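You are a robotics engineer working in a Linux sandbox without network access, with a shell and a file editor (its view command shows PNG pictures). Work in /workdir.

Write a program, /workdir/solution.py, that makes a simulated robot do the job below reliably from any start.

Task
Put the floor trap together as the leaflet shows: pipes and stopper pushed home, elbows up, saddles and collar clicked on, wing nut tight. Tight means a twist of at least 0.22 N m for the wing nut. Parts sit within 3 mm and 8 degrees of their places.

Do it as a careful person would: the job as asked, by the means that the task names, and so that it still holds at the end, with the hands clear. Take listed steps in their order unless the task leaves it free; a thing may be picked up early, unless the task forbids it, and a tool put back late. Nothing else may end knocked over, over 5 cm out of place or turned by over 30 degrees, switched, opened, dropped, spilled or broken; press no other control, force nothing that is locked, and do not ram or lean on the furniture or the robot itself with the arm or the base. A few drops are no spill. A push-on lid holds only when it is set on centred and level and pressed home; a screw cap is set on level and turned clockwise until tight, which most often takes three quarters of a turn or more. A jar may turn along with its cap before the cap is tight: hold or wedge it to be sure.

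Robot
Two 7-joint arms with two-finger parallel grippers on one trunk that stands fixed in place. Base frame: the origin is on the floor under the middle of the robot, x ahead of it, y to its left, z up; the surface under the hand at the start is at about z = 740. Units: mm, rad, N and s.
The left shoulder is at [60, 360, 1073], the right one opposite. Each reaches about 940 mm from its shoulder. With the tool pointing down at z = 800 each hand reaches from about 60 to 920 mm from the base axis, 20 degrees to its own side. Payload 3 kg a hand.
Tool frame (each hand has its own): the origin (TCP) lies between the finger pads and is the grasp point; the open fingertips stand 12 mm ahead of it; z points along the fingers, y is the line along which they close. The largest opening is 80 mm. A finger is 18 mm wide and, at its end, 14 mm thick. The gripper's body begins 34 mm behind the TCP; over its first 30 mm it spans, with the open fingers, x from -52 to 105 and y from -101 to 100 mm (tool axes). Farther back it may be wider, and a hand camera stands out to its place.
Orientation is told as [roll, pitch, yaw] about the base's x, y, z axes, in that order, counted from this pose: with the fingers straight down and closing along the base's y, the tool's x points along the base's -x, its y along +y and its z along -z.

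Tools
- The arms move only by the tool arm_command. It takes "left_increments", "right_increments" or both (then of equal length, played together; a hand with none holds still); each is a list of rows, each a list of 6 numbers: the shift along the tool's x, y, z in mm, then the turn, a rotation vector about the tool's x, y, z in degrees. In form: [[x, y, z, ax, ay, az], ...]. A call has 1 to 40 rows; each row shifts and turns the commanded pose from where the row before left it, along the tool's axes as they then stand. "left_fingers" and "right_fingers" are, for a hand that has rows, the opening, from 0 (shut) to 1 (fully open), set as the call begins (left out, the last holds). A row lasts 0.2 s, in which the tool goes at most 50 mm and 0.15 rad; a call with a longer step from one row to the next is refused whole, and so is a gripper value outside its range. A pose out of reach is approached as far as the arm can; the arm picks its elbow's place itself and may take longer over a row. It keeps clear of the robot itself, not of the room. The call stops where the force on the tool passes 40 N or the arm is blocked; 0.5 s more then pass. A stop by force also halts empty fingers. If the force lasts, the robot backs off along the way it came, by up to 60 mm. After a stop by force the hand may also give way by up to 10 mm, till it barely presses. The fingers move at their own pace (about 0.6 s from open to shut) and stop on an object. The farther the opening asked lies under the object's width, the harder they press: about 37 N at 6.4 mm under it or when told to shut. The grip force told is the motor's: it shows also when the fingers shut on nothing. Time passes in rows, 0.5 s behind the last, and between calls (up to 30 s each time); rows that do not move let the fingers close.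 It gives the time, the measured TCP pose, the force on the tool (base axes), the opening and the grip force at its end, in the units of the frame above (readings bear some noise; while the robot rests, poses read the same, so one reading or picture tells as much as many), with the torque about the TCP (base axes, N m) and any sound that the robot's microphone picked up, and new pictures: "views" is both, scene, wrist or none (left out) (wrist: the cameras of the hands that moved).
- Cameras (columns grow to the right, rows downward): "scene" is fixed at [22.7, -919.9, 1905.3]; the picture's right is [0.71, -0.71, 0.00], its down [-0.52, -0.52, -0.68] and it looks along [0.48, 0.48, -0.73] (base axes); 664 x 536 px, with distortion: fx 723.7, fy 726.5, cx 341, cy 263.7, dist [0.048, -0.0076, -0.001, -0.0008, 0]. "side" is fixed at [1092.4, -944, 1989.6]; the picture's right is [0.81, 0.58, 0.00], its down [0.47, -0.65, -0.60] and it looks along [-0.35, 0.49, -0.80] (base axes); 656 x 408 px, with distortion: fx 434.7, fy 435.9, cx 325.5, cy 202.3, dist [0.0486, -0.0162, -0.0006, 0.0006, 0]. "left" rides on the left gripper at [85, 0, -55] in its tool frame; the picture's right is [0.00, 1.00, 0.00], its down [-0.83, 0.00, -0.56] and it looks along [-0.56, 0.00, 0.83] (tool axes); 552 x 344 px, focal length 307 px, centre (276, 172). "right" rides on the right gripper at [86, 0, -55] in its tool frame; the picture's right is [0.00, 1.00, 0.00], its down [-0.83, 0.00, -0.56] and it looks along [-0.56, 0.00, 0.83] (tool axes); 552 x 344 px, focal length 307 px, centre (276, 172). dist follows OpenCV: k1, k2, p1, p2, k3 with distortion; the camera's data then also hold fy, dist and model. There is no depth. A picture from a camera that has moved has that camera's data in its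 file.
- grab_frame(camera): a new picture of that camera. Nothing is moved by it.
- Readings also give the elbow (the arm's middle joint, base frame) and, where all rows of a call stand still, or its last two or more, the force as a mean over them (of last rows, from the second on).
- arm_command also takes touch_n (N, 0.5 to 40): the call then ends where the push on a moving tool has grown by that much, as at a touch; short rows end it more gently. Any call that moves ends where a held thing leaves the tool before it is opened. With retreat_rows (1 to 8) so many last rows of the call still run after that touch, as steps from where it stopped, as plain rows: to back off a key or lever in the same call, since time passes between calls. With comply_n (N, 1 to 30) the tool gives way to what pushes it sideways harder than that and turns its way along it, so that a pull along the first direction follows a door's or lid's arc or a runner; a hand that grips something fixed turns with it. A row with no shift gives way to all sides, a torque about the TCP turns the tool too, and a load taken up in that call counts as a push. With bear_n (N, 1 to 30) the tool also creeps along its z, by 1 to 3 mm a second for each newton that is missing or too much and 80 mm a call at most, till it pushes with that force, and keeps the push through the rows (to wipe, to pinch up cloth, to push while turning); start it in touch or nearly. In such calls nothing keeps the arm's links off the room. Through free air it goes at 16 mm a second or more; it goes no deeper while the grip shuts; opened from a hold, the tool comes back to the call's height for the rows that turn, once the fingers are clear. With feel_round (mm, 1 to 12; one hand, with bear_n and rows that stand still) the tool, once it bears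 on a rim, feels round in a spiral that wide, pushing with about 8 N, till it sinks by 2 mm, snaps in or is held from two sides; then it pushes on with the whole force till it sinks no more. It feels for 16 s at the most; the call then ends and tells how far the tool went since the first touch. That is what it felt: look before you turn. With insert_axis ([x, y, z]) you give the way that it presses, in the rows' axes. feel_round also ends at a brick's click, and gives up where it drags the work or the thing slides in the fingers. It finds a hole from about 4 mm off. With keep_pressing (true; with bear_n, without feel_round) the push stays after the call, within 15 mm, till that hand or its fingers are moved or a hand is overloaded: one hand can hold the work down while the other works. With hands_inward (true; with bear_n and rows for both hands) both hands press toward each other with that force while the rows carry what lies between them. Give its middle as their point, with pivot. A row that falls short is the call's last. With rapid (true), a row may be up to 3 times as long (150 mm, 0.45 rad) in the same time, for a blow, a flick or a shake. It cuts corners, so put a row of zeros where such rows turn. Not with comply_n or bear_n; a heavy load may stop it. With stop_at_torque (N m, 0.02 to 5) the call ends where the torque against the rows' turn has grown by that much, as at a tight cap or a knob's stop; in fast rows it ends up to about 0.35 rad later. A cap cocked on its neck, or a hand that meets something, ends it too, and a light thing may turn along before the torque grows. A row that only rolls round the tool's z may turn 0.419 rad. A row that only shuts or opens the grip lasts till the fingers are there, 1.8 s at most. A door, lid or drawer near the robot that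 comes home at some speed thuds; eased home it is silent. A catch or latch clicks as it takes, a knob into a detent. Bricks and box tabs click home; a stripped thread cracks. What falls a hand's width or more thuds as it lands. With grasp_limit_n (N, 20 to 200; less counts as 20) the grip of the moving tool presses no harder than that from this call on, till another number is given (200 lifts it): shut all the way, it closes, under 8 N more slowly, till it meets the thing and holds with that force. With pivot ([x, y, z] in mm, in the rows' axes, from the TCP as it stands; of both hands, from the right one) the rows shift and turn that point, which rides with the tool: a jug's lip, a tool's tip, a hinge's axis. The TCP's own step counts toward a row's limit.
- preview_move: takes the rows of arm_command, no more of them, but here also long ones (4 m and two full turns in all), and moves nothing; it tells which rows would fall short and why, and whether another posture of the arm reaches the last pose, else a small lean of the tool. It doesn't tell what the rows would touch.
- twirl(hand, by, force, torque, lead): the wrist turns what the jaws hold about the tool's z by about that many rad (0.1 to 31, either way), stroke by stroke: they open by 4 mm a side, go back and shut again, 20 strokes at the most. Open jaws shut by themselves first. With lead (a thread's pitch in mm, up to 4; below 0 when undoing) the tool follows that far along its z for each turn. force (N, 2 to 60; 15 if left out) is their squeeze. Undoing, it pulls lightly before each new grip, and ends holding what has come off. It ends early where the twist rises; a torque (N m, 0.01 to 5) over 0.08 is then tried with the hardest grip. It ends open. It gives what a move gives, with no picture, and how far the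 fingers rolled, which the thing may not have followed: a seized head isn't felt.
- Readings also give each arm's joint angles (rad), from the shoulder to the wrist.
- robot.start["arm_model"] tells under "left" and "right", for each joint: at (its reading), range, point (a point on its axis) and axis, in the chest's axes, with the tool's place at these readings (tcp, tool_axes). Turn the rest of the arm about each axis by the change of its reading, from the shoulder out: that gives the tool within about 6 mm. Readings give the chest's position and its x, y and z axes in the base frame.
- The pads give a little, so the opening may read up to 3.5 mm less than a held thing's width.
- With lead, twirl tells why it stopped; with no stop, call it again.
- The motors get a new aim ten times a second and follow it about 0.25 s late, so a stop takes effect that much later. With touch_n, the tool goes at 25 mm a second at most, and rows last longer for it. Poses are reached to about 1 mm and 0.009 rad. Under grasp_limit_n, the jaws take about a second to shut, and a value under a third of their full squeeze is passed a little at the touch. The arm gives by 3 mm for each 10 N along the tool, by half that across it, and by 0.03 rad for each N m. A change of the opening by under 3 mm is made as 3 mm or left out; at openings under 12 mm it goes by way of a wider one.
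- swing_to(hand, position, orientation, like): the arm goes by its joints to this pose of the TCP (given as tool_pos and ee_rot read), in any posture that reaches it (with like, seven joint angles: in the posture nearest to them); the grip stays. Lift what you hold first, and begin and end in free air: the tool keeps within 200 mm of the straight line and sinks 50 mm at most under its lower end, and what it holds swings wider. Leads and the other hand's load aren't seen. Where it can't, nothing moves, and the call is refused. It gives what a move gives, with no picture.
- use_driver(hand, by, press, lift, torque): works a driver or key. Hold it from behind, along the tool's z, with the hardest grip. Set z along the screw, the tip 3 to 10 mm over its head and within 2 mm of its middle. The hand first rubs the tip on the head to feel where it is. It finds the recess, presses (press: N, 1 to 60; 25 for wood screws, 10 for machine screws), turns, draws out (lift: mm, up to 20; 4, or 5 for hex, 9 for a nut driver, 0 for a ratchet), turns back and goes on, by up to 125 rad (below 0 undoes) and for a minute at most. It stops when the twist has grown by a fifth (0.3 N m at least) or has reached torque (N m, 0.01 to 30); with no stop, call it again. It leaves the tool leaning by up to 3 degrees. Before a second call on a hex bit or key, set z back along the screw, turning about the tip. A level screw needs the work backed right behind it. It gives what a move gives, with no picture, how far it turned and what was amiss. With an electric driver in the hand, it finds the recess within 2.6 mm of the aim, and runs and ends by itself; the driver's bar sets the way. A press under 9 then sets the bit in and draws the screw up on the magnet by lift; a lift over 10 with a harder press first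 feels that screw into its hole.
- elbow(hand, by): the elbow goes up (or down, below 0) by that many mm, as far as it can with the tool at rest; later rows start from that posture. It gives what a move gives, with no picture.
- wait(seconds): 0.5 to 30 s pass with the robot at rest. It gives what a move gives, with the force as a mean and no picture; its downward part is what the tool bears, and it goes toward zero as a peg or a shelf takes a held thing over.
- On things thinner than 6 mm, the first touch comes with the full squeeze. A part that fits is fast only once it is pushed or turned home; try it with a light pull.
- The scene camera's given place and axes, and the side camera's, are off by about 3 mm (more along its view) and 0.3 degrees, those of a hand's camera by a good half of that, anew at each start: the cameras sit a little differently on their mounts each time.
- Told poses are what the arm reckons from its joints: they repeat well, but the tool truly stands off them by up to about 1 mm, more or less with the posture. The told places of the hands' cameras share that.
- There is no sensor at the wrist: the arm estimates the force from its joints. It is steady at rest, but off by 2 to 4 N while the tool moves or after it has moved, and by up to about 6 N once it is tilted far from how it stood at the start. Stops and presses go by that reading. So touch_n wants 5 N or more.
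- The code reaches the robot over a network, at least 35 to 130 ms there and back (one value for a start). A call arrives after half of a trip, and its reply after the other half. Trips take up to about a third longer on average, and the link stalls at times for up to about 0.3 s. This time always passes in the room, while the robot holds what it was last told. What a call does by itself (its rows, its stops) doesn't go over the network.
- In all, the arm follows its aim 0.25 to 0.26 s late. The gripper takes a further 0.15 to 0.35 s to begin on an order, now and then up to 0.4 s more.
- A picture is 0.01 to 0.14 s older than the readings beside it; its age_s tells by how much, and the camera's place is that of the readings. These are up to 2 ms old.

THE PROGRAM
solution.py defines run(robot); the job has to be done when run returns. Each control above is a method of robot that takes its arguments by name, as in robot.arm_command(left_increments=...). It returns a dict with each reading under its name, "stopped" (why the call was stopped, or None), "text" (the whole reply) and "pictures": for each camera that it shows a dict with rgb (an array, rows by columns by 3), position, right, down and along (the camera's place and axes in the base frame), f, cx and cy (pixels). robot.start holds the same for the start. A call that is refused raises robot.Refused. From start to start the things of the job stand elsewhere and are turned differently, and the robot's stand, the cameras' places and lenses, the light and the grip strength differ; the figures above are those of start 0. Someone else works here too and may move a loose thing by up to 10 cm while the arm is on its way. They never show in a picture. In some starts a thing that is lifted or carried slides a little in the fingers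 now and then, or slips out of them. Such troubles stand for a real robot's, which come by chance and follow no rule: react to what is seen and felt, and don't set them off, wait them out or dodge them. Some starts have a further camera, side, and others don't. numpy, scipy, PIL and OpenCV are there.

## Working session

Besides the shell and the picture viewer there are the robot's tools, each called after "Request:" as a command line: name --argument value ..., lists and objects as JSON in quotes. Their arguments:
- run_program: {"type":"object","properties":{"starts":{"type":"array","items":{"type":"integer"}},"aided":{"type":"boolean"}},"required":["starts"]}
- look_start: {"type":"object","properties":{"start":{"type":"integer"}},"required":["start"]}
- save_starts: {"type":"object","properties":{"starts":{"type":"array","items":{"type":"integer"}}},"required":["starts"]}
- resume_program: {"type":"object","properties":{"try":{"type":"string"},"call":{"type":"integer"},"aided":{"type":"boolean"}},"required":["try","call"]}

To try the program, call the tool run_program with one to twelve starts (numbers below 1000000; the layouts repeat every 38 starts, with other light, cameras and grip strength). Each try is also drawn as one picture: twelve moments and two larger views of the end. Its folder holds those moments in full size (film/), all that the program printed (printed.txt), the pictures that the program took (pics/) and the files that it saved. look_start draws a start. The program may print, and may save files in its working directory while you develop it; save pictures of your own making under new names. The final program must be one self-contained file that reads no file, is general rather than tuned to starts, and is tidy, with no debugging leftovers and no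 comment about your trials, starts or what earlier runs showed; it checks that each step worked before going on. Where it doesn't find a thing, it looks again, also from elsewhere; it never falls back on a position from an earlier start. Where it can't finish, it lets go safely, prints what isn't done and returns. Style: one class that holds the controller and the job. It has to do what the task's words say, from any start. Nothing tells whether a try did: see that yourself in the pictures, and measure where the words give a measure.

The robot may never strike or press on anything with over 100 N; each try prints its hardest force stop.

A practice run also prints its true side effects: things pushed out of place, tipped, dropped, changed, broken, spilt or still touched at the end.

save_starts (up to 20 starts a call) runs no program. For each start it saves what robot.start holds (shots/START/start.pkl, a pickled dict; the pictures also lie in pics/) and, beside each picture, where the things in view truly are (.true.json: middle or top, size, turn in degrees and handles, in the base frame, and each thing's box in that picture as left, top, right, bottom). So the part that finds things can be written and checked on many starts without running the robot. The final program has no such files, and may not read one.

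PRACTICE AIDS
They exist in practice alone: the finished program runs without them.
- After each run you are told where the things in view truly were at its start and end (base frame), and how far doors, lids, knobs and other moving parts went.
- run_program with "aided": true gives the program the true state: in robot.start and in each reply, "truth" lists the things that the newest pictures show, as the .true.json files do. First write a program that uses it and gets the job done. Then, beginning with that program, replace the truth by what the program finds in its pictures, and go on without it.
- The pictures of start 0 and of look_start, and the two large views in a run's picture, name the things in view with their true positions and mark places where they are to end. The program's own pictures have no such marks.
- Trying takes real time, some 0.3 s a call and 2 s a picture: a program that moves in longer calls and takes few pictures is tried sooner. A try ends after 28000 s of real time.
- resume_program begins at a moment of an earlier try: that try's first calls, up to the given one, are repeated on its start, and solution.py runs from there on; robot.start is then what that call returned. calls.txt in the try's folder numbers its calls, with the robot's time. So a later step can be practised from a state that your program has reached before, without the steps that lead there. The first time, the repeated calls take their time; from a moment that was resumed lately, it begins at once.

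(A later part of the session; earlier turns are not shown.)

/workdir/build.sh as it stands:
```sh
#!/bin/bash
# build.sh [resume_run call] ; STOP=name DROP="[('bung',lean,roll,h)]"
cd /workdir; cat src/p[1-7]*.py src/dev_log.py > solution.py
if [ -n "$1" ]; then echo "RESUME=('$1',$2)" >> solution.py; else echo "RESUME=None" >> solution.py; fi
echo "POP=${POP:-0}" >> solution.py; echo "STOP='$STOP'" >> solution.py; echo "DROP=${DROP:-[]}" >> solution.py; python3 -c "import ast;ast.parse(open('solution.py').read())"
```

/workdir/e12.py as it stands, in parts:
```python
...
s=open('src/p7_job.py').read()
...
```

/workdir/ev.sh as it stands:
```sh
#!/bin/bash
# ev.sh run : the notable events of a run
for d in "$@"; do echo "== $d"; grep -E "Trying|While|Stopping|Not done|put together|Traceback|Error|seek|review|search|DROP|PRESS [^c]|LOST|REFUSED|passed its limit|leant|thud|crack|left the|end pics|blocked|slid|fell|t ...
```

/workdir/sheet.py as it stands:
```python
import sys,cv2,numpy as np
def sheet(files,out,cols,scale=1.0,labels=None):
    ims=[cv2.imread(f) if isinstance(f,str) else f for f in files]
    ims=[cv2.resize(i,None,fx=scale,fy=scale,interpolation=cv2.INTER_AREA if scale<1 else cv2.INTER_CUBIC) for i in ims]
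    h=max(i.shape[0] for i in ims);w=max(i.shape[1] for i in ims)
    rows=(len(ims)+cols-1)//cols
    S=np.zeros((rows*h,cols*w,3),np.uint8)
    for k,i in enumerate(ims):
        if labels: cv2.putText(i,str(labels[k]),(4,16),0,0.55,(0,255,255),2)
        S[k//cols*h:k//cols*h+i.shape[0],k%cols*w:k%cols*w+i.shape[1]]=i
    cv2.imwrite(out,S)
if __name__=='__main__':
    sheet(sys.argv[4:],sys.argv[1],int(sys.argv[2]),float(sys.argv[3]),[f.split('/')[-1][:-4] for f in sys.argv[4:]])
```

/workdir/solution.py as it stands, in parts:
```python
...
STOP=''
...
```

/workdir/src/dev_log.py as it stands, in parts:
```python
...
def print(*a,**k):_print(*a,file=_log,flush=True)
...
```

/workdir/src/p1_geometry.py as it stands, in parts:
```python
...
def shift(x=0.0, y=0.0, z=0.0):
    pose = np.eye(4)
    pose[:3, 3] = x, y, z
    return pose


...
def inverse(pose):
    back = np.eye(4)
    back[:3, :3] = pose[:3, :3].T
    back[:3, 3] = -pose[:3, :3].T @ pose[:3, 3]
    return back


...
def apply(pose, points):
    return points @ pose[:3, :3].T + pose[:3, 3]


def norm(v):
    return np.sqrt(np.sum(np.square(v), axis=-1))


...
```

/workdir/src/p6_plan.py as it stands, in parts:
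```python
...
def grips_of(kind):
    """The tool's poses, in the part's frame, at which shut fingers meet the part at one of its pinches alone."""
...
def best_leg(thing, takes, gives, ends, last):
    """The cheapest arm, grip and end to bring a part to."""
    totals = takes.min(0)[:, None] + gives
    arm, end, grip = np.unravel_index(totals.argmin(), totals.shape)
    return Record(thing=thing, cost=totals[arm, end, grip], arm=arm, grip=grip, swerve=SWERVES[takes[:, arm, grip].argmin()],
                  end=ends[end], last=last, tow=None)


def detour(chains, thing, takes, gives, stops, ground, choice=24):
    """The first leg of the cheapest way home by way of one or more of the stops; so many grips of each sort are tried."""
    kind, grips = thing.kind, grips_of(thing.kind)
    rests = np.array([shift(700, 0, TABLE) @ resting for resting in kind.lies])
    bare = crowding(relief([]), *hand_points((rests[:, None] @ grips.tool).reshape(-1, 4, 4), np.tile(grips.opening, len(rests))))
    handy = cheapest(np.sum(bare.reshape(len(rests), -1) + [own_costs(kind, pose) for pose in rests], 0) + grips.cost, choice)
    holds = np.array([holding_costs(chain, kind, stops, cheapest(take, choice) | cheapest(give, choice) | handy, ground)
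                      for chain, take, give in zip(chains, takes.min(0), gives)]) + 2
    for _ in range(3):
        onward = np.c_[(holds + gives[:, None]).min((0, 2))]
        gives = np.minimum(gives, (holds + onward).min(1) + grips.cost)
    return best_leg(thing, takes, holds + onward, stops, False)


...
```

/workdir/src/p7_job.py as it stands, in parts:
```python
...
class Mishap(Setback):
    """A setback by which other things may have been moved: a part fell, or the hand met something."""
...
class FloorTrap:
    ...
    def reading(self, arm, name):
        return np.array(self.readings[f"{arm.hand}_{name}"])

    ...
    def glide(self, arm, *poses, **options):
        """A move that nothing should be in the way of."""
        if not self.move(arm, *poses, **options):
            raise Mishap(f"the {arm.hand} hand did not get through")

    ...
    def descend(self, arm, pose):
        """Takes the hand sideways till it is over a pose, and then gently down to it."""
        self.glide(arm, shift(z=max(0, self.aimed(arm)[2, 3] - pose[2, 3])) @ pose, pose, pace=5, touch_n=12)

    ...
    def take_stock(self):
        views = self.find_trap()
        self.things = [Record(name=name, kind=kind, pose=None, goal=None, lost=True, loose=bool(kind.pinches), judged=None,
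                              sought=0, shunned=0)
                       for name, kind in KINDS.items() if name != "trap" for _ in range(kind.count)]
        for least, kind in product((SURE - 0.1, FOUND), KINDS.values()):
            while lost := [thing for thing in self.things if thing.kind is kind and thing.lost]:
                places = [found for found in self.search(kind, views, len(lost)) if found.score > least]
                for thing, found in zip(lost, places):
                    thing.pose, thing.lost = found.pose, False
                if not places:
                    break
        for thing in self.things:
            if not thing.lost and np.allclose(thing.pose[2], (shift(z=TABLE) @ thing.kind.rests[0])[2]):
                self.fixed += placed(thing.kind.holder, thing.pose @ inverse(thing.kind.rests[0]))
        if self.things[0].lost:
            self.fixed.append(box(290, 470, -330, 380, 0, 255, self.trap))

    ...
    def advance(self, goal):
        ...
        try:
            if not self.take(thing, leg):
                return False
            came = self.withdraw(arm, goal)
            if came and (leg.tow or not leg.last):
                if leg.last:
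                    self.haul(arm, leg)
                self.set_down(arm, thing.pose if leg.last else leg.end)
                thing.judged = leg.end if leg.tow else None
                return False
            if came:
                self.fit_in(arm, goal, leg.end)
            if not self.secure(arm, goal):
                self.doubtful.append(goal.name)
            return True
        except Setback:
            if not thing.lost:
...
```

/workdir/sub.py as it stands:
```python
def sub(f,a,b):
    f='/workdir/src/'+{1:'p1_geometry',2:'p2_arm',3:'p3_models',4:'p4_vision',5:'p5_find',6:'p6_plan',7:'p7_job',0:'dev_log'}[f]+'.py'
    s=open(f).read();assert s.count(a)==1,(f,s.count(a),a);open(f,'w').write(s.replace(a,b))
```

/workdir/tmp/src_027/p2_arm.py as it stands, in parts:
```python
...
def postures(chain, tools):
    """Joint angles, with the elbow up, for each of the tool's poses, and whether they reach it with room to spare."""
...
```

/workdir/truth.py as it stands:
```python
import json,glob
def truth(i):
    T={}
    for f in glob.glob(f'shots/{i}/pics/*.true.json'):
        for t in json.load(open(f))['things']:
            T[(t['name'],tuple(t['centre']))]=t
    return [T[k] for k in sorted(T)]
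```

```bash
cd /workdir && cat src/dev_log.py; sed -n '334,356p' runs/035_start21/calls.txt | cut -c1-250
```

```text
# ================= DEV =================
import pickle,time,os,io,traceback
_log=open('log.txt','w');_print=print
def print(*a,**k):_print(*a,file=_log,flush=True)
np.set_printoptions(precision=1,suppress=True,linewidth=200)
class _P(pickle.Pickler):
    def persistent_id(self,o):
        return next((n for n,k in KINDS.items() if k is o),None) if isinstance(o,Record) else None
class _U(pickle.Unpickler):
    def persistent_load(self,n):return KINDS[n]
class _Robot:
    def __init__(s,r):s.r=r;s.start=r.start;s.Refused=r.Refused;s.n=0;s.pics=0;s.tag=''
    def __getattr__(s,name):
        def call(**k):
            try:out=getattr(s.r,name)(**k)
            except s.r.Refused as e:
                print('   #%d %s REFUSED %s'%(s.n,name,str(e)[:200]));raise
            finally:s.n+=1
            if name=="grab_frame":
                s.pics+=1
                if "heard" in out["text"]:print("   #%d grab %s"%(s.n,out["text"][:300]))
                if s.pics==1:print("   grab keys",list(out))
                return out
            x=' | '.join(l for l in out['text'].split('\n') if not l.startswith(('clock','left','right_','right j','chest','pictures','stops so','stopped','hardest press')))
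            h=k.get('hand') or ('left' if 'left_increments' in k else 'right' if 'right_increments' in k else s.h);s.h=h
            if out['stopped'] or x or s.tag:
                print('   #%d %s %s %s F%s T%.2f w%.1f %s %s'%(s.n,s.tag or name,h[0],np.array(out[h+'_tool_pos']),np.array(out[h+'_wrist_force']).round().astype(int),out[h+'_wrist_torque'][2],out[h+'_gripper_width'],(out['stopped'] or '').replace('stopped in ','').replace('the force on the tool ','F ').replace(' hand)',')').replace('; the commanded pose is now the measured one','')[:110],x[:200]))
            return out
        return call
def _draw(v,models,name,others=()):
    im=cv2.resize(np.clip(v.rgb-12,0,255).astype(np.uint8)[...,::-1],None,fx=1.5,fy=1.5,interpolation=cv2.INTER_CUBIC)
    for m,col in zip(models,((0,255,0),(255,0,255),(0,255,255))):
        for p in visible_edges(v,m,others).pixels: cv2.circle(im,tuple(((p+.5)*24-8).astype(int)),10,col,-1,cv2.LINE_AA,4)
    cv2.imwrite(name+'.jpg',im[::-1,::-1],[cv2.IMWRITE_JPEG_QUALITY,85])
_fit=fit;_fits=[]
def fit(*a,**k):
    r=_fit(*a,**k);_fits.append(r);del _fits[:-4];return r
class Dev(FloorTrap):
    def say(s,*a):print('#%d t%.0f'%(s.robot.n,s.readings['clock']),*a,flush=True)
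    def look(s,arm):
        s.view=super().look(arm);return s.view
    def take_stock(s):
        if RESUME:
            d=_U(open('/workdir/runs/%s/state_%d.pkl'%RESUME,'rb')).load();r=s.readings;vars(s).update(d);s.readings={**s.readings,**r};s.chains=[a.chain for a in s.arms];s.robot.n=RESUME[1];G=leaflet_steps()[-len(s.goals):]
            for g in G:g.seats,g.way=s.trap@g.seats,s.trap[:3,:3]@g.way
            s.goals=G;s.popped=bool(POP)
            for g in leaflet_steps()[:-len(G)]:
                g.seats,g.way=s.trap@g.seats,s.trap[:3,:3]@g.way;min((t for t in s.things if t.kind is g.kind and not t.loose),key=lambda t:norm(t.pose[:3,3]-g.seats[0,:3,3])).goal=g
            for t in s.things:t.goal=getattr(t,'goal',None)
            for a in s.arms:a.opening=getattr(a,"opening",80.0)
            for t in s.things:t.sought=0;t.shunned=getattr(t,"shunned",0)
            return
        super().take_stock()
        s.say('trap',s.trap[:3,3],'%.2f'%heading(s.trap[:3,0]),'cpu %.0f'%time.process_time())
        for a in s.arms:print('  ',a.hand,'mount',difference(CAMERA,a.camera).round(2).tolist(),'bias',a.bias[:3,3]+(a.bias[:3,:3]-np.eye(3))@s.trap[:3,3])
        print('  ',' '.join('%s%s'%(t.name[:3],'LOST' if t.lost else middle_of(t.kind,t.pose).round().astype(int)) for t in s.things))
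    def search(s,kind,views,count=1,fallen=False,near=None):
        R=super().search(kind,views,count,fallen,near);n=next(n for n,k in KINDS.items() if k is kind)
        if len(views)<14 or min([r.score for r in R]+[len(R)==count])<0.55:
            s.say('search',n,len(views),' '.join('%.2f%s%s'%(r.score,middle_of(kind,r.pose).round().astype(int),r.pose[2,:3].round(1)) for r in R))
            _P(open('views_%d.pkl'%s.robot.n,'wb')).dump(([Record(**{**vars(v),'rgb':(v.rgb-12).round().clip(0,255).astype(np.uint8),'slopes':None,'likeness':{}}) for v in views],s.things,s.trap))
        return R
    def mend(s):
        s.say('MEND');super().mend()
    def review(s):
        super().review();s.say('review lost:',[t.name for t in s.things if t.lost])
    def seek(s,t):
        super().seek(t);s.say('seek',t.name,'LOST' if t.lost else '%s tilt %.0f'%(middle_of(t.kind,t.pose).round(),off_rest(t.kind,t.pose)))
    def advance(s,goal):
        _P(open('state_%d.pkl'%s.robot.n,'wb')).dump({k:({a:b for a,b in v.items() if a!='pictures'} if k=='readings' else v) for k,v in vars(s).items() if k not in('robot','view','ground')})
        if STOP and goal.name==STOP:raise SystemError
        return super().advance(goal)
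    def take(s,thing,leg):
        G=grips_of(thing.kind);g=G.tool[leg.grip];p=thing.pose;s.n0=s.robot.n
        s.say('TAKE',thing.name,'rl'[leg.arm],middle_of(thing.kind,p).round(),'cost %.1f w%.0f lean %.0f>%.0f sw %s'%(leg.cost,G.width[leg.grip],leaning(p@g),leaning(leg.end@g),leg.swerve),'home' if leg.last else leg.end[:3,3].round())
        try:return super().take(thing,leg)
        finally:
            print('   seen',difference(shift(*p[:3,3]),thing.pose@inverse(p)@shift(*p[:3,3]))[[0,1,5]],'q%.2f'%_fits[-1].quality,'w',s.reading(s.arms[leg.arm],'gripper_width'))
            if hasattr(s,'view'):_draw(s.view,[placed(thing.kind.solids,thing.pose)],'d%04d_take_%s'%(s.robot.n,thing.name))
    def see_held(s,arm,view):
        g=arm.grip;super().see_held(arm,view);t=s.tool(arm)
        print('   held',difference(inverse(g)@g,inverse(arm.grip@shift(z=PAD))@g@shift(z=PAD)),'q',' '.join('%.2f/%d'%(f.quality,f.seen) for f in _fits[-2:]))
        _draw(view,[placed(arm.held.kind.solids,t@inverse(arm.grip))],'d%04d_held_%s'%(s.robot.n,arm.held.name))
    def see_seat(s,arm,view,seat):
        r=super().see_seat(arm,view,seat);print('   seat',r[:3,3],'q%.2f/%d'%(_fits[-1].quality,_fits[-1].seen))
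        held=placed(arm.held.kind.solids,s.tool(arm)@inverse(arm.grip));rest=placed(placed(KINDS['trap'].solids,s.trap)+s.solids(*(t for t in s.things if t.loose)),r)
        _draw(view,[held,rest],'d%04d_held_%s'%(s.robot.n,arm.held.name),held+rest);return r
    def tagged(s,tag,f,*a):
        old,s.robot.tag=s.robot.tag,tag
        try:return f(*a)
        finally:s.robot.tag=old
    def enter(s,arm,goal,end):
        r=s.tagged('enter',super().enter,arm,goal,end);print('   ahead %.1f'%s.ahead(arm,goal.way,end),r);return r
    def push(s,arm,way,end,most):
        n=s.robot.n;super().push(arm,way,end,most);print('   push',s.snapped,'calls',s.robot.n-n,'F',s.reading(arm,'wrist_force'),'ahead %.1f'%s.ahead(arm,way,end))
    def screw(s,*a):
        r=s.tagged('screw',super().screw,*a);print('   tight',r);return r
    def press(s,thing,goal):
        p=pressing(s.chains,goal,thing.pose,s.map_without());s.say('PRESS',thing.name,'rl'[p.arm],'cost %.1f lean %.0f'%(p.cost,leaning(p.tool)));return super().press(thing,goal)
    def shortfall(s,arm,thing,goal):
        home=thing.pose.copy()
        try:r=super().shortfall(arm,thing,goal);print('   short %.1f'%r);return r
        finally:
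            f=_fits[-1];print('   verify',f.moved,'q%.2f/%d'%(f.quality,f.seen));_draw(s.view,[placed(thing.kind.solids,home),placed(thing.kind.solids,f.pose)],'d%04d_done_%s'%(s.robot.n,thing.name))
    def line_up(s,arm,goal,seat):
        todo=[d for d in DROP if d[0]==goal.name]
        if todo:
            DROP.remove(todo[0]);_,lean,roll,h=todo[0];s.say('DROP',todo[0]);t=s.aimed(arm);p=t[:3,3]+h*Z
            to=shift(*p)@turn(t[:3,1],lean)@turn(t[:3,0],roll)@shift(*-t[:3,3])@t
            s.glide(arm,shift(z=h)@t);s.move(arm,to);th=arm.held;th.pose=s.tool(arm)@inverse(arm.grip);arm.held=None;th.lost=True;s.fingers(arm,80);raise Setback('dev drop')
        return super().line_up(arm,goal,seat)
def run(robot):
    d=Dev(_Robot(robot))
    try:d.assemble()
    except SystemError:pass
    except Exception:print(traceback.format_exc());raise
    d.say('end pics',d.robot.pics,'cpu %.0f'%time.process_time())
334 735.9 s arm_command
335 738.0 s arm_command
336 742.3 s arm_command
337 743.1 s arm_command
338 743.2 s grab_frame
339 747.0 s arm_command
340 747.1 s grab_frame
341 749.8 s arm_command
342 751.8 s arm_command
343 752.9 s arm_command
344 760.9 s arm_command
345 762.4 s swing_to
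346 763.4 s arm_command
347 763.5 s grab_frame
348 767.1 s arm_command
349 774.9 s arm_command
350 776.2 s swing_to
351 777.6 s arm_command
352 777.8 s grab_frame
353 780.0 s arm_command
354 783.1 s arm_command
355 783.9 s arm_command
356 785.9 s arm_command
```

```bash
cd /workdir && cat sub.py && cat src/p2_arm.py && ls runs/035_start21 | head -30 && ls runs/035_start21/state* && grep -n "outlet" src/p3_models.py
```

```text
def sub(f,a,b):
    f='/workdir/src/'+{1:'p1_geometry',2:'p2_arm',3:'p3_models',4:'p4_vision',5:'p5_find',6:'p6_plan',7:'p7_job',0:'dev_log'}[f]+'.py'
    s=open(f).read();assert s.count(a)==1,(f,s.count(a),a);open(f,'w').write(s.replace(a,b))


# ---------------------------------------------------------------- the arm and the hand

DOWN = np.diag([-1.0, 1.0, -1.0, 1.0])  # the tool with its fingers straight down
PAD = 4.0  # the middle of the pads lies this far ahead of the TCP
CAMERA = shift(85, 0, -55) @ turn(Y, -34.2) @ turn(Z, 90)  # the hand's camera in the tool's frame, but for its mount's error


def arm_chain(start, hand):
    model, chest = start["arm_model"][hand], np.eye(4)
    chest[:3, :3], chest[:3, 3] = np.transpose(start["chest axes"]), start["chest position"]
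    tool = shift(*model["tcp"])
    tool[:3, :3] = Rotation.from_matrix(np.transpose(model["tool_axes"])).as_matrix()
    return Record(at=np.array(model["at"]), limits=np.array(model["range"]), tool=chest @ tool,
                  points=apply(chest, np.array(model["point"])), axes=unit(np.array(model["axis"])) @ chest[:3, :3].T)


def forward(chain, joints):
    """For rows of joint angles: the tool's poses, and a point on each joint's axis and that axis."""
    count = len(joints)
    vectors = (joints - chain.at)[:, :, None] * chain.axes
    turns = Rotation.from_rotvec(vectors.reshape(-1, 3)).as_matrix().reshape(count, 7, 3, 3)
    steps = np.tile(np.eye(4), (count, 7, 1, 1))
    steps[..., :3, :3], steps[..., :3, 3] = turns, chain.points - np.einsum("nkij,kj->nki", turns, chain.points)
    for k in range(1, 7):
        steps[:, k] = steps[:, k - 1] @ steps[:, k]
    points = np.einsum("nkij,kj->nki", steps[..., :3, :3], chain.points) + steps[..., :3, 3]
    return steps[:, 6] @ chain.tool, points, np.einsum("nkij,kj->nki", steps[..., :3, :3], chain.axes)


def postures(chain, tools):
    """Joint angles, with the elbow up, for each of the tool's poses, and whether they reach it with room to spare."""
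    tools = np.asarray(tools)
    joints = np.tile([0.0, 0.5, 0.0, 1.7, 0.0, 0.9, 0.0], (len(tools), 1))
    away = tools[:, :3, 3] - 150 * tools[:, :3, 2] - chain.points[0]
    joints[:, 0] = np.arctan2(away[:, 1], away[:, 0]) * np.sign(chain.axes[0, 2])
    straighten = np.array([0, 0, 1.0, 0, 0.3, 0, 0])
    for step in range(16):
        now, points, axes = forward(chain, joints)
        twist = Rotation.from_matrix(tools[:, :3, :3] @ now[:, :3, :3].transpose(0, 2, 1))
        if step == 0:
            quaternion = twist.as_quat()
            joints[:, 6] = 2 * np.arctan2(np.sum(quaternion[:, :3] * axes[:, 6], 1), quaternion[:, 3])
            continue
        error = np.c_[(tools[:, :3, 3] - now[:, :3, 3]) / 300, twist.as_rotvec()]
        jacobian = np.concatenate([np.cross(axes, now[:, None, :3, 3] - points) / 300, axes], 2)
        pull = straighten * 0.02 * 0.6 ** step
        damping = pull + (0.02 * 0.6 ** step + 0.1 * norm(error) ** 2)[:, None]
        normal = jacobian @ jacobian.transpose(0, 2, 1) + damping[:, None] * np.eye(7)
        joints += np.linalg.solve(normal, jacobian @ error[..., None] - (pull * joints)[..., None])[..., 0]
        joints[:, 3] = np.maximum(joints[:, 3], 0.53)
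    middle = chain.limits[6].mean()
    joints[:, 6] = (joints[:, 6] - middle + np.pi) % (2 * np.pi) - np.pi + middle
    spare = np.minimum(joints - chain.limits[:, 0], chain.limits[:, 1] - joints).min(1)
    return joints, (norm(error) < 3e-3) & (spare > 0.1) & (joints[:, 3] > 0.58)
calls.txt
d0106_take_baffle.jpg
d0178_take_baffle.jpg
d0249_take_baffle.jpg
d0254_held_baffle.jpg
d0285_take_baffle.jpg
d0289_held_baffle.jpg
d0303_take_baffle.jpg
d0308_held_baffle.jpg
d0310_held_baffle.jpg
d0316_done_baffle.jpg
d0325_take_outlet.jpg
d0329_held_outlet.jpg
d0342_take_outlet.jpg
d0347_held_outlet.jpg
d0352_held_outlet.jpg
d0410_take_outlet.jpg
d0414_held_outlet.jpg
d0427_take_outlet.jpg
d0431_held_outlet.jpg
d0444_take_outlet.jpg
d0448_held_outlet.jpg
d0461_take_outlet.jpg
d0530_take_outlet.jpg
d0534_held_outlet.jpg
d0547_take_outlet.jpg
d0551_held_outlet.jpg
d0564_take_outlet.jpg
d0568_held_outlet.jpg
d0581_take_outlet.jpg
runs/035_start21/state_150.pkl
runs/035_start21/state_222.pkl
runs/035_start21/state_259.pkl
runs/035_start21/state_294.pkl
runs/035_start21/state_316.pkl
runs/035_start21/state_334.pkl
runs/035_start21/state_402.pkl
runs/035_start21/state_419.pkl
runs/035_start21/state_436.pkl
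runs/035_start21/state_453.pkl
runs/035_start21/state_509.pkl
runs/035_start21/state_539.pkl
runs/035_start21/state_556.pkl
runs/035_start21/state_573.pkl
runs/035_start21/state_590.pkl
runs/035_start21/state_607.pkl
runs/035_start21/state_624.pkl
runs/035_start21/state_641.pkl
runs/035_start21/state_658.pkl
runs/035_start21/state_714.pkl
runs/035_start21/state_98.pkl
13:    """The origin lies on the board, under the rod; the outlet's socket points along x."""
73:    "outlet": kind(
159:        socket("outlet", 0, 109, 62, 26, 50, range(-40, 41, 10), spread=42),
```

```bash
cd /workdir && python3 - <<'E'
from sub import sub
sub(0,"""if not l.startswith(('clock','left','right_',""","""if 'out of reach' in l or not l.startswith(('clock','left','right_',""")
E
STOP=stopper ./build.sh 035_start21 334; sed -n 140,167p src/p3_models.py
```

```text
    return Record(kind=KINDS[name], name=name, seats=np.array([seat for seat, _ in seats]), costs=[cost for _, cost in seats],
                  way=way, depth=depth, force=force, anvil=anvil, spread=spread, snaps=snaps, lean=lean, span=span, drop=drop,
                  threaded=anvil is None, refits=0)


def upright(name, place, step, depth, force, anvil, **more):
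    return goal(name, [(place @ yaw, 0) for yaw in turns(Z, step)], -Z, depth, force, anvil, **more)


def socket(name, bearing, radius, height, depth, back, rolls=(0,), **more):
    place = turn(Z, bearing) @ shift(radius, 0, height)
    seats = [(place @ turn(X, roll), abs(roll) / 60) for roll in rolls]
    return goal(name, seats, -place[:3, 0], depth, 34, back * X, snaps=True, **more)


def leaflet_steps():
    """The goals in the leaflet's order, in the trap's frame."""
    return [
        upright("baffle", shift(24, 0, 56), 180, 49, 0, 86 * Z, lean=70, drop=21),
        socket("outlet", 0, 109, 62, 26, 50, range(-40, 41, 10), spread=42),
        socket("stopper", BLANK, 80.5, 25, 22, 21.5, (0, 15, -15)),
        *(socket("branch", a, 156.5, 25.6, 22, 23.5, lean=12) for a in INLETS),
        *(upright("saddle", turn(Z, a) @ shift(103, 0, 3), 180, 20, 34, 57.6 * Z, snaps=True) for a in INLETS),
        *(upright("bung", turn(Z, a) @ shift(156.5, 0, 63) @ turn(Z, 90 - a), 180, 14, 24, 32.6 * Z) for a in INLETS),
        upright("collar", shift(z=97), 20, 8, 6, (13, 0, 38), spread=80, snaps=True),
        upright("lid", shift(z=128), 30, 42, 12, 25 * Z, spread=16),
        upright("nut", shift(z=161), 30, 9, 6, None, lean=1, span=20, drop=8),
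    ]
```

Request:
resume_program --try "runs/035_start21" --call 334

```text
start 21: the program ran to its end; ended at 1769 s after 498 calls; force stops 0; side effects: ft drain on the floor; picture: runs/036_start21/film.png
truly, at the start (base frame, mm): test bung middle [557.0, 278.0, 756.0], turned -70.0 degrees; test bung middle [660.0, 279.0, 756.0], turned -178.0 degrees; test bung middle [855.0, 134.0, 756.0], turned 79.0 degrees; siphon baffle middle [781.0, -255.0, 787.0], turned -90.0 degrees; sealing lid middle [645.0, -504.0, 752.0], turned -2.0 degrees; inlet branch middle [554.0, 427.0, 777.0], turned 169.0 degrees; pipe saddle middle [878.0, -336.0, 748.0], turned -103.0 degrees; inlet branch middle [642.0, 429.0, 777.0], turned -173.0 degrees; pipe saddle middle [861.0, -220.0, 748.0], turned 92.0 degrees; inlet branch middle [729.0, 393.0, 777.0], turned -178.0 degrees; pipe saddle middle [672.0, -277.0, 748.0], turned 82.0 degrees; blanking stopper middle [770.0, 278.0, 763.0], turned 151.0 degrees; outlet pipe middle [818.0, 394.0, 772.0], turned -180.0 degrees; riser collar middle [866.0, -483.0, 759.0], turned 95.0 degrees; wing nut middle [549.0, -202.0, 750.0], turned 6.0 degrees
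truly, at the end (base frame, mm): test bung middle [557.0, 278.0, 756.0], turned -70.0 degrees; test bung middle [660.0, 279.0, 756.0], turned -178.0 degrees; test bung middle [855.0, 134.0, 756.0], turned 79.0 degrees; siphon baffle middle [719.0, 19.0, 830.0], turned 90.0 degrees; sealing lid middle [645.0, -504.0, 752.0], turned -2.0 degrees; inlet branch middle [554.0, 427.0, 777.0], turned 169.0 degrees; pipe saddle middle [878.0, -336.0, 748.0], turned -103.0 degrees; inlet branch middle [642.0, 429.0, 777.0], turned -173.0 degrees; pipe saddle middle [861.0, -220.0, 748.0], turned 92.0 degrees; inlet branch middle [729.0, 393.0, 777.0], turned -178.0 degrees; pipe saddle middle [672.0, -277.0, 748.0], turned 82.0 degrees; blanking stopper middle [770.0, 278.0, 763.0], turned 151.0 degrees; outlet pipe middle [498.0, 1.0, 27.0], turned 150.0 degrees; riser collar middle [866.0, -483.0, 759.0], turned 95.0 degrees; wing nut middle [549.0, -202.0, 750.0], turned 6.0 degrees
```

```bash
cd /workdir && sed 's/(the readings.*//; s/  */ /g' runs/036_start21/log.txt | cut -c1-330 | head -40
```

```text
#334 t736 TAKE outlet l [600. 140. 779.] cost 3.6 w50 lean 13>31 sw [0. 0. 0.] home
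 grab keys ['stopped', 'text', 'taken', 'pictures']
 seen [-3.3 -4.6 0.7] q0.58 w 48.7
 held [-1.3 -0.1 1.6 0. 3.6 -0.4] q 0.38/248 0.68/248
 seat [0. 0. 0.] q0.58/39
 #348 arm_command l [848.8 23.8 833.2] F[ 0 -1 1] T0.11 w48.4 left hand out of reach, approached as far as the arm can: row 11 (row 11: the arm is stretched; short by 6.0 mm and 0.0 rad)
Trying again: the left hand did not get through.
 held [-0.2 0. 0.6 -0. 4.2 0.1] q 0.39/248 0.70/247
 #354 arm_command l [586.1 140.5 785.1] F[-1 -1 2] T0.11 w48.2 row 12 (left): F changed by as much as was asked; the commanded pose now lies on the row's line, as far along 
#402 t876 review lost: []
#402 t876 TAKE outlet l [597. 135. 779.] cost 7.3 w50 lean 3>3 sw [0. 0. 0.] [600. 140. 779.]
 seen [-0.4 -1.1 -0.1] q0.71 w 48.6
 held [-0.9 -0.1 1. -0. 0. -0.6] q 0.64/311 0.71/307
#419 t910 TAKE outlet l [600. 140. 779.] cost 7.3 w50 lean 3>3 sw [0. 0. 0.] [600. 140. 779.]
 seen [-0. -0.5 0.1] q0.72 w 48.5
 held [ 0.4 -0.1 1.3 -0. -0. -0.2] q 0.69/325 0.69/325
 #433 arm_command l [602.9 137.7 783.2] F[0 1 1] T0.14 w48.5 row 12 (left): F changed by as much as was asked; the commanded pose now lies on the row's line, as far along 
#436 t942 TAKE outlet l [600. 140. 779.] cost 7.3 w50 lean 3>3 sw [0. 0. 0.] [600. 140. 779.]
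 seen [ 1.3 1.6 -0.1] q0.73 w 48.5
 held [-0.4 -0.1 1. -0. 0. -0. ] q 0.66/311 0.70/310
#453 t975 TAKE outlet l [600. 140. 779.] cost 7.3 w50 lean 3>3 sw [0. 0. 0.] [600. 140. 779.]
 seen [-0.6 -1. 0.4] q0.72 w 48.4
 #462 arm_command l [601.4 137.3 808. ] F[ 1 -1 1] T-0.19 w38.5 row 2 (left): the held thing left the tool 
Trying again: the outlet slipped out of the fingers.
#508 t1083 review lost: ['outlet']
#521 t1108 search outlet 4 0.95[587 136 779][ 0. -0.3 0.9]
#521 t1108 seek outlet [587. 136. 779.] tilt 0
#521 t1108 TAKE outlet l [587. 136. 779.] cost 7.3 w50 lean 2>3 sw [0. 0. 0.] [600. 140. 779.]
 seen [-0.5 0.1 0.1] q0.66 w 48.7
 held [-0.5 -0.1 -0.6 0. 0. -0.2] q 0.68/300 0.70/301
#538 t1156 TAKE outlet l [600. 140. 779.] cost 7.3 w50 lean 3>3 sw [0. 0. 0.] [600. 140. 779.]
 seen [ 0. -0.1 0.2] q0.52 w 48.7
 held [-1. 0. 2.2 0. 0. 0.1] q 0.58/321 0.68/322
#555 t1187 TAKE outlet l [600. 140. 779.] cost 7.3 w50 lean 3>3 sw [0. 0. 0.] [600. 140. 779.]
 seen [-1.4 -0.3 -0.3] q0.52 w 48.7
 held [-1.3 0.1 1.5 0. 0. 0.1] q 0.63/309 0.69/310
#572 t1219 TAKE outlet l [600. 140. 779.] cost 7.3 w50 lean 3>3 sw [0. 0. 0.] [600. 140. 779.]
 seen [-0.9 0.9 -0.4] q0.53 w 48.7
 held [-1.5 -0.1 1.1 0. 0. 0.1] q 0.67/300 0.71/302
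#589 t1251 TAKE outlet l [600. 140. 779.] cost 7.3 w50 lean 3>3 sw [0. 0. 0.] [600. 140. 779.]
```

```bash
cd /workdir && sed 's/(the readings.*//; s/  */ /g' runs/036_start21/log.txt | cut -c1-200 | tail -22; cat t40.py
```

```text
 held [-0.5 -0.1 1.4 0. -0. 0. ] q 0.63/322 0.70/319
#606 t1282 TAKE outlet l [600. 140. 779.] cost 7.3 w50 lean 3>3 sw [0. 0. 0.] [600. 140. 779.]
 seen [-0.9 0.6 0.1] q0.50 w 48.7
 held [-0.9 -0.1 1.4 -0. 0. -0. ] q 0.64/311 0.70/313
#623 t1313 TAKE outlet l [600. 140. 779.] cost 7.3 w50 lean 3>3 sw [0. 0. 0.] [600. 140. 779.]
 seen [-0.9 0.4 0.4] q0.51 w 48.7
 held [-1.3 -0.2 1.6 -0. 0. -0.3] q 0.65/316 0.70/311
#640 t1345 TAKE outlet l [600. 140. 779.] cost 7.3 w50 lean 3>3 sw [0. 0. 0.] [600. 140. 779.]
 seen [0.1 0.7 0.5] q0.52 w 48.7
 #650 arm_command l [602.6 139. 847.1] F[-1 -1 0] T0.05 w38.8 row 4 (left): the held thing left the tool 
 #651 arm_command l [602.5 138.8 847.3] F[-1 -1 0] T0.06 w62.2 heard: thud, thud
Trying again: the outlet slipped out of the fingers.
#696 t1454 review lost: ['outlet']
#709 t1479 search outlet 4 0.17[749 30 797][-0.5 -0.9 0. ]
#753 t1577 search outlet 11 0.51[1019 263 766][0.2 0.7 0.7]
#768 t1612 search outlet 4 0.34[995 257 765][-0.2 0. 1. ]
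#814 t1713 search outlet 12 0.20[745 39 804][ 0.9 -0.5 0. ]
#829 t1749 search outlet 4 0.22[513 37 807][ 0.7 -0.4 0.6]
#829 t1749 seek outlet LOST
Stopping: no outlet is to be seen.
Not done: outlet, stopper, branch, branch, branch, saddle, saddle, saddle, bung, bung, bung, collar, lid, nut
#832 t1769 end pics 113 cpu 100
from t39 import *
import io,contextlib
for f in sys.argv[1:]:
    m=mock(f);t0=time.time();o=io.StringIO()
    with contextlib.redirect_stdout(o):
        try:m.assemble()
        except SystemError:pass
    print(m.line,'legs',m.legs,'t%.0f'%(time.time()-t0),'' if 'put together' in o.getvalue() else '!!! '+o.getvalue().strip(),flush=True)
```

```bash
cd /workdir && python3 - <<'E'
from sub import sub
sub(0,"""            if out['stopped'] or x or s.tag:""","""            if 'out of reach' in x:print('    joints',out[h+'_joint angles'],out[h+'_ee_rot'],out[h+'_elbow'])
            if out['stopped'] or x or s.tag:""")
sub(0,"""    def mend(s):""","""    def descend(s,arm,pose):
        j,r=postures(arm.chain,[inverse(arm.bias)@pose])
        if j[0,3]<0.8:print('    descend plan',j[0].round(3).tolist(),r,'now',s.reading(arm,'joint angles').tolist(),'wrist dist %.1f'%norm(apply(inverse(arm.bias)@pose,-207*Z)-arm.chain.points[0]))
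        return super().descend(arm,pose)
    def recover(s):
        if STOP=='recover':raise SystemError
        super().recover()
    def mend(s):""")
E
STOP=recover ./build.sh 035_start21 334
```

```text
(no output)
```

Request:
resume_program --try "runs/035_start21" --call 334

```text
start 21: the program ran to its end; ended at 1429 s after 395 calls; force stops 0; side effects: none; picture: runs/037_start21/film.png
truly, at the start (base frame, mm): test bung middle [557.0, 278.0, 756.0], turned -70.0 degrees; test bung middle [660.0, 279.0, 756.0], turned -178.0 degrees; test bung middle [855.0, 134.0, 756.0], turned 79.0 degrees; siphon baffle middle [781.0, -255.0, 787.0], turned -90.0 degrees; sealing lid middle [645.0, -504.0, 752.0], turned -2.0 degrees; inlet branch middle [554.0, 427.0, 777.0], turned 169.0 degrees; pipe saddle middle [878.0, -336.0, 748.0], turned -103.0 degrees; inlet branch middle [642.0, 429.0, 777.0], turned -173.0 degrees; pipe saddle middle [861.0, -220.0, 748.0], turned 92.0 degrees; inlet branch middle [729.0, 393.0, 777.0], turned -178.0 degrees; pipe saddle middle [672.0, -277.0, 748.0], turned 82.0 degrees; blanking stopper middle [770.0, 278.0, 763.0], turned 151.0 degrees; outlet pipe middle [818.0, 394.0, 772.0], turned -180.0 degrees; riser collar middle [866.0, -483.0, 759.0], turned 95.0 degrees; wing nut middle [549.0, -202.0, 750.0], turned 6.0 degrees
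truly, at the end (base frame, mm): test bung middle [660.0, 279.0, 756.0], turned -178.0 degrees; test bung middle [872.0, 209.0, 757.0], turned 82.0 degrees; siphon baffle middle [719.0, 19.0, 830.0], turned 90.0 degrees; sealing lid middle [645.0, -504.0, 752.0], turned -2.0 degrees; inlet branch middle [598.0, -50.0, 791.0], turned -54.0 degrees; pipe saddle middle [612.0, -41.0, 784.0], turned -144.0 degrees; inlet branch middle [732.0, 133.0, 791.0], turned 162.0 degrees; pipe saddle middle [727.0, -78.0, 784.0], turned -72.0 degrees; inlet branch middle [732.0, -94.0, 791.0], turned 18.0 degrees; pipe saddle middle [727.0, 118.0, 784.0], turned 71.0 degrees; blanking stopper middle [630.0, 67.0, 777.0], turned -126.0 degrees; outlet pipe middle [804.0, 20.0, 814.0], turned 90.0 degrees; riser collar middle [866.0, -483.0, 759.0], turned 95.0 degrees; wing nut middle [549.0, -202.0, 750.0], turned 6.0 degrees; leaflet middle [1021.0, 67.0, 873.0], turned -89.0 degrees
```

```bash
cd /workdir && sed 's/(the readings.*//; s/  */ /g' runs/037_start21/log.txt | cut -c1-330 | head -40
```

```text
#334 t736 TAKE outlet l [600. 140. 779.] cost 3.6 w50 lean 13>31 sw [0. 0. 0.] home
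 grab keys ['stopped', 'text', 'taken', 'pictures']
 seen [-3.5 -4.5 0.6] q0.57 w 48.7
 held [-1.5 -0.1 1.2 0. -0. -0.4] q 0.61/248 0.67/243
 seat [0. 0. 0.] q0.62/39
 descend plan [0.285, 1.336, 0.142, 0.683, 0.408, 0.828, -3.039] [ True] now [0.284, 1.183, 0.124, 0.813, 0.428, 0.845, -3.023] wrist dist 794.5
 held [-0. -0. 0. -0. 0. 0.1] q 0.63/249 0.68/248
 seat [ 0.3 -0.3 0.2] q0.62/60
 descend plan [0.286, 1.34, 0.141, 0.675, 0.407, 0.831, -3.035] [ True] now [0.286, 1.332, 0.141, 0.691, 0.412, 0.824, -3.039] wrist dist 794.9
 #351 enter l [820.2 22. 818.2] F[ 0 0 -2] T0.03 w48.7 
 ahead 3.0 True
 #357 arm_command l [816.9 22.2 818.2] F[21 -6 -8] T-0.21 w48.7 heard: snap
 push True calls 6 F [20.6 -6.5 -7.9] ahead -0.3
#360 t782 TAKE stopper l [770. 280. 763.] cost 2.8 w45 lean 20>20 sw [0. 0. 0.] home
 seen [-0.3 -0.5 -0.6] q0.57 w 45.4
 held [-0.2 -0.1 0.4 -0. 0. -0. ] q 0.83/39 0.83/39
 seat [ 0. -0.3 0.1] q0.61/243
 held [-0.1 0.1 0.2 -0. -0. -0. ] q 0.79/39 0.79/39
 seat [-0.2 -0.1 -0.2] q0.55/65
 #378 enter l [612.8 79.5 780.5] F[-2 -1 0] T-0.03 w45.4 
 ahead 2.4 True
 #385 arm_command l [614.9 78.4 780.6] F[-15 10 5] T-0.22 w45.4 heard: snap
 push True calls 7 F [-15.3 10. 4.7] ahead 0.1
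#388 t824 TAKE branch l [729. 394. 776.] cost 6.0 w47 lean 3>3 sw [0. 0. 0.] [ 582. -120. 777.]
 seen [-0.6 -0.7 0.2] q0.60 w 47.2
 held [-0.3 0.1 0.9 -0.3 0. -0.3] q 0.58/143 0.59/145
#405 t856 TAKE branch r [ 620. -120. 788.] cost 1.1 w47 lean 3>0 sw [0. 0. 0.] home
 seen [ 2. -2.6 0.4] q0.53 w 47.2
 held [-0.8 -0.2 -0.2 0.2 -0. -0.4] q 0.75/113 0.77/112
 seat [ 0.2 -0.2 -0.6] q0.70/190
 held [ 0. 0. -0. 0. -0. -0.1] q 0.74/113 0.76/112
 seat [-0.1 -0.3 -0.1] q0.71/124
 #426 enter r [ 744.1 -131.4 800. ] F[ 2 -1 -1] T0.01 w47.2 
 ahead 2.6 True
 #439 arm_command r [ 743.1 -127.5 799.7] F[ 6 -18 -2] T0.33 w47.2 heard: snap
 push True calls 13 F [ 5.6 -18.3 -2.1] ahead -1.4
#442 t915 TAKE branch l [642. 430. 776.] cost 2.5 w47 lean 3>0 sw [0. 0. 0.] home
 seen [ 0.3 -0.7 -0.1] q0.63 w 47.2
 held [ 0.9 -0.1 -0.6 -0.3 -0. -0.1] q 0.69/142 0.69/143
 seat [-0.4 0.5 -0.3] q0.54/198
```

```bash
cd /workdir && ./ev.sh 037_start21; sed 's/(the readings.*//; s/  */ /g' runs/037_start21/log.txt | cut -c1-200 | tail -8
python3 - <<'E'
from sub import sub
sub(6,"""    kind, grips = thing.kind, grips_of(thing.kind)
    rests = np.array([shift(700""","""    kind, grips, gives = thing.kind, grips_of(thing.kind), gives + thing.shunned
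    rests = np.array([shift(700""")
sub(6,"""(holds + onward).min(1) + grips.cost)
    return best_leg(thing, takes, holds + onward, stops, False)""","""(holds + onward).min(1) + grips.cost + thing.shunned)
    return best_leg(thing, takes, holds + onward + 2 * thing.stops, stops, False)""")
sub(7,"sought=0, shunned=0)","sought=0, shunned=0, stops=0)")
sub(7,"thing.judged = leg.end if leg.tow else None","thing.judged, thing.stops = leg.end if leg.tow else None, thing.stops + 1")
sub(7,"""raise Mishap(f"the {arm.hand} hand did not get through")""","""raise (Mishap if self.readings["stopped"] else Setback)(f"the {arm.hand} hand did not get through")""")
sub(0,"""t.sought=0;""","""t.sought=0;t.stops=getattr(t,"stops",0);""")
E
cat t39.py | head -80
```

```text
== 037_start21
Trying again: the bung is not where it was.
#729 t1429 end pics 55 cpu 34
 #707 enter r [610.5 -40.2 818.2] F[ 1 1 -1] T-0.05 w27.1 
 ahead 2.3 True
 #716 arm_command r [610.6 -40. 815. ] F[-3 -3 16] T0.10 w27.1 heard: snap
 push True calls 9 F [-3.3 -3.2 15.7] ahead -0.9
#719 t1406 TAKE bung l [854. 136. 756.] cost 6.8 w47 lean 20>20 sw [0. 0. 0.] [580. 160. 752.]
 seen [ 0.6 -0.2 -2. ] q0.02 w 59.2
Trying again: the bung is not where it was.
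#729 t1429 end pics 55 cpu 34
from t10 import *
from lab import _U
def mock(f):
    m=M.__new__(Mock);S=load_state(f);vars(m).update(vars(S));G=leaflet_steps()[-len(m.goals):]
    for g in G:g.seats,g.way=m.trap@g.seats,m.trap[:3,:3]@g.way
    m.goals=G;m.popped=False;m.line=f;m.legs=0;m.take_stock=lambda:None;m.readings={};return m
if __name__=='__main__':
    m=mock('025_start30/state_98.pkl');print(m.things[0].pose[:3,3]-m.trap[:3,3],heading(m.things[0].pose[:3,1]))
    th=min((t for t in m.things if t.name=='saddle'),key=lambda t:norm(t.pose[:2,3]-m.trap[:2,3]-(175,0)));col=m.loose(m.trap[:3,3],'collar')[0];ring=col.kind
    diag(m,'take',th.kind,th.pose[None],m.map_without(th))
    others=m.loose(middle_of(th.kind,th.pose))[1:4];print([(o.name,o.pose[:2,3].round()) for o in others])
    for wo in [[]]+[[o] for o in others]+[others]:
        t0=time.time();tow=hauling(m.chains,ring,th,m.map_without(col,th,*wo));print([o.name for o in wo],tow.cost,getattr(tow,'haul',None),time.time()-t0)
    ground=m.map_without(col,th,*others);points,middle=apply(th.pose,th.kind.points),middle_of(th.kind,th.pose)
    spots=lattice(*[np.arange(-28,29,2.0)]*2,[0])+(*middle[:2],points[:,2].min()+5);spots=spots[norm((points-spots[:,None])[...,:2]).max(1)<48];print(len(spots),spots.min(0),spots.max(0))
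    for length in (150,115,80):
      for haul in length*turns(Z,15)[:,:3,0]:
        track=np.vstack([ring.points[::4]+share*haul for share in np.linspace(0,1,8)]);h=headroom(ground,track+spots[:,None],0).min(1)
        if h.max()>0:
            print(haul.round(),h.max(),(h>0).sum(),taking_costs(m.chains,th.kind,shift(*.9*haul)@th.pose,ground).min())
            c=spots[h>0];diag(m,'   ',ring,shift(*c[np.argmax(c@haul)])@turns(Z,20)[:1],ground)
```

```bash
cd /workdir && cat t9.py t10.py | head -90; cat lab.py | head -30
```

```text
from lab import *
from truth import truth
st=pickle.load(open('shots/0/start.pkl','rb'))
class Mock(FloorTrap):
    def take_stock(self):
        T=truth(self.s);self.trap=true_trap(T);self.fixed=placed(KINDS['trap'].solids,self.trap);self.line=''
        self.things=[Record(name=NAMES[t['name']],kind=KINDS[NAMES[t['name']]],pose=true_poses(t)[0],judged=None,sought=0,shunned=0,goal=None,lost=False,loose=t['name']!='leaflet') for t in T]
        if not any(t.name=='leaflet' for t in self.things): self.things.append(Record(name='leaflet',kind=KINDS['leaflet'],pose=shift(*(self.trap[:2,3]+[240,30]),740)@KINDS['leaflet'].rests[0],lost=False,loose=False,sought=0))
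        for t in self.things:self.fixed+=placed(t.kind.holder,t.pose@inverse(t.kind.rests[0]))
        for g in self.goals:g.seats,g.way=self.trap@g.seats,self.trap[:3,:3]@g.way
        self.goals=[g for i,g in enumerate(self.goals) if sum(t.kind is g.kind for t in self.things)>sum(h.kind is g.kind for h in self.goals[:i])]
        self.line='%2d (%d,%d) n%d'%(self.s,*self.trap[:2,3],len(self.things));self.legs=0
    def take(self,thing,leg):
        g=grips_of(thing.kind).tool[leg.grip];self.legs+=1
        self.line+=' %s%s:%s%.0f(%d>%d)%s'%('' if thing.kind is self.goals[0].kind else '*',thing.name[:3],'rl'[leg.arm],leg.cost,leaning(thing.pose@g),leaning(leg.end@g),'s%d,%d,%.1f'%tuple(leg.swerve) if leg.swerve.any() else '');self.arms[leg.arm].held=thing;return True
    def set_down(self,arm,pose):arm.held.pose=pose;arm.held=None
    def fit_in(self,arm,goal,seat):t=arm.held;t.pose=shift(z=-goal.drop)@seat;t.loose=False;arm.held=None
    def secure(self,arm,goal):return True
    def withdraw(self,arm,goal):return True
    def haul(self,arm,leg):leg.tow.load.pose=shift(*0.92*leg.tow.haul)@leg.tow.load.pose;self.line+='HAUL%s'%leg.tow.haul.round()
    def park(self,arm):pass
    def recover(self):raise SystemError
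if __name__=='__main__':
  import io,contextlib
  for s in [int(a) for a in sys.argv[1:]] or range(38):
    m=Mock(Record(start=st));m.s=s;t0=time.time();o=io.StringIO()
    with contextlib.redirect_stdout(o):
        try:m.assemble()
        except SystemError:pass
    print(m.line,'legs',m.legs,'t%.0f'%(time.time()-t0),'' if 'put together' in o.getvalue() else '!!! '+o.getvalue().strip(),flush=True)
from t9 import *
def diag(m,tag,kind,poses,ground):
    g=grips_of(kind);own=np.array([own_costs(kind,p) for p in poses]);r,c=np.nonzero(np.isfinite(own));tools=poses[r]@g.tool[c]
    pts,mm=hand_points(tools,g.opening[c],g.width[c]);hr=headroom(ground,pts,mm);hb=hr[:,mm==1].min(1);hf=hr[:,mm==0].min(1)
    line='%s grips %d own %d body %d fingers %d both %d'%(tag,len(g.tool),len(r),(hb>=0).sum(),(hf>=0).sum(),((hb>=0)&(hf>=0)).sum())
    k=(hb>=0)&(hf>=0)
    for h,ch in zip('rl',m.chains):
        q,ok=postures(ch,tools);a=arm_room(ground,*arm_balls(ch,q));line+=' | %s ik %d +hand %d +arm %d'%(h,ok.sum(),(ok&k).sum(),(ok&k&(a>=0)).sum())
        if (ok&k).any() and not (ok&k&(a>=0)).any():line+=' best %.0f'%a[ok&k].max()
    print(line)
class M(Mock):
    def advance(self,goal):
        self.n=getattr(self,'n',0)+1 if getattr(self,'g',None) is goal else 0;self.g=goal
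        if self.n>3:self.recover()
        return super().advance(goal)
    def recover(self):
        g=self.goals[0];th=self.loose(g.seats[0,:3,3],g.name)[0];ground=self.map_without(th)
        print(self.line);print(g.name,(inverse(self.trap)@th.pose)[:3,3],'yaw %.0f'%heading(th.pose[:3,1]));diag(self,'  take',th.kind,th.pose[None],ground);diag(self,'  seat',th.kind,g.seats,ground);diag(self,'  entry',th.kind,shift(*-g.way*(g.depth+8))@g.seats,ground)
        im=np.clip((self.map_without()[0]-740)*2,0,255).astype(np.uint8)[50:370,65:715][::-1,::-1];ims.append(cv2.applyColorMap(im,cv2.COLORMAP_TURBO))
        raise SystemError
if __name__=='__main__':
  ims=[]
  for s in map(int,sys.argv[1:]):
    m=M(Record(start=st));m.s=s
    try:m.assemble()
    except SystemError:pass
  if ims:sheet(ims,'tmp/a.png',2,1.1,sys.argv[1:])
import glob,pickle,time,sys
for _f in sorted(glob.glob('/workdir/src/p[1-7]*.py')): exec(compile(open(_f).read(),_f,'exec'))
from sheet import sheet
np.set_printoptions(precision=2,suppress=True,linewidth=200)
NAMES={'test bung':'bung','siphon baffle':'baffle','sealing lid':'lid','inlet branch':'branch','pipe saddle':'saddle','blanking stopper':'stopper','outlet pipe':'outlet','riser collar':'collar','wing nut':'nut','leaflet':'leaflet'}
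STARTS=[0,1,10,12,17,21,24,28]
def survey(s):
    st,shots,things=pickle.load(open(f'/workdir/runs/014_start{s}/survey.pkl','rb'));V=[]
    for h,tag,tool,q,pic in shots:
        v=make_view(pic,tool,CAMERA,80);v.told=v.pose;v.hand=h;v.tag=tag;v.q=np.array(q);v.tool=tool;V.append(v)
    return st,V,things
def true_poses(t):
    """candidate model poses for a truth record"""
    n=NAMES[t['name']];k=KINDS[n];c=np.array(t['centre']);y=t['yaw']
    def at(yaw,r,off):
        R=turn(Z,yaw)@r;o=c-R[:3,:3]@np.array(off,float);return shift(o[0],o[1],TABLE)@R
    if n=='branch': return [at(y-90,k.rests[0],(-37,0,13.5))]
    if n in('outlet','stopper'): return [at(y-90,k.rests[0],(0,0,0))]
    if n=='baffle': return [at(a,k.rests[0],(0,0,43)) for a in(0,180)]
    if n=='leaflet': return [at(y+90,k.rests[0],(0,0,148))]
    if n=='saddle': return [at(y+a,k.rests[int(c[2]>760)],(0,0,29)) for a in(0,180,90,-90)]
    return [at(y,k.rests[0],(0,0,0))]
def true_trap(things):
    b=[t for t in things if t['name']=='siphon baffle'][0];return shift(b['centre'][0]-87,b['centre'][1]+275,752)
def draw(v,models,scale=2,others=()):
    im=cv2.resize(np.clip(v.rgb-12,0,255).astype(np.uint8)[...,::-1],None,fx=scale,fy=scale,interpolation=cv2.INTER_CUBIC)
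    for m in models:
        e=visible_edges(v,m,others)
        for p,w in zip(e.pixels,e.weights): cv2.circle(im,tuple(((p+.5)*scale*16-8).astype(int)),12,(0,255,0) if w>.5 else (255,128,0),-1,cv2.LINE_AA,4)
    return im
```

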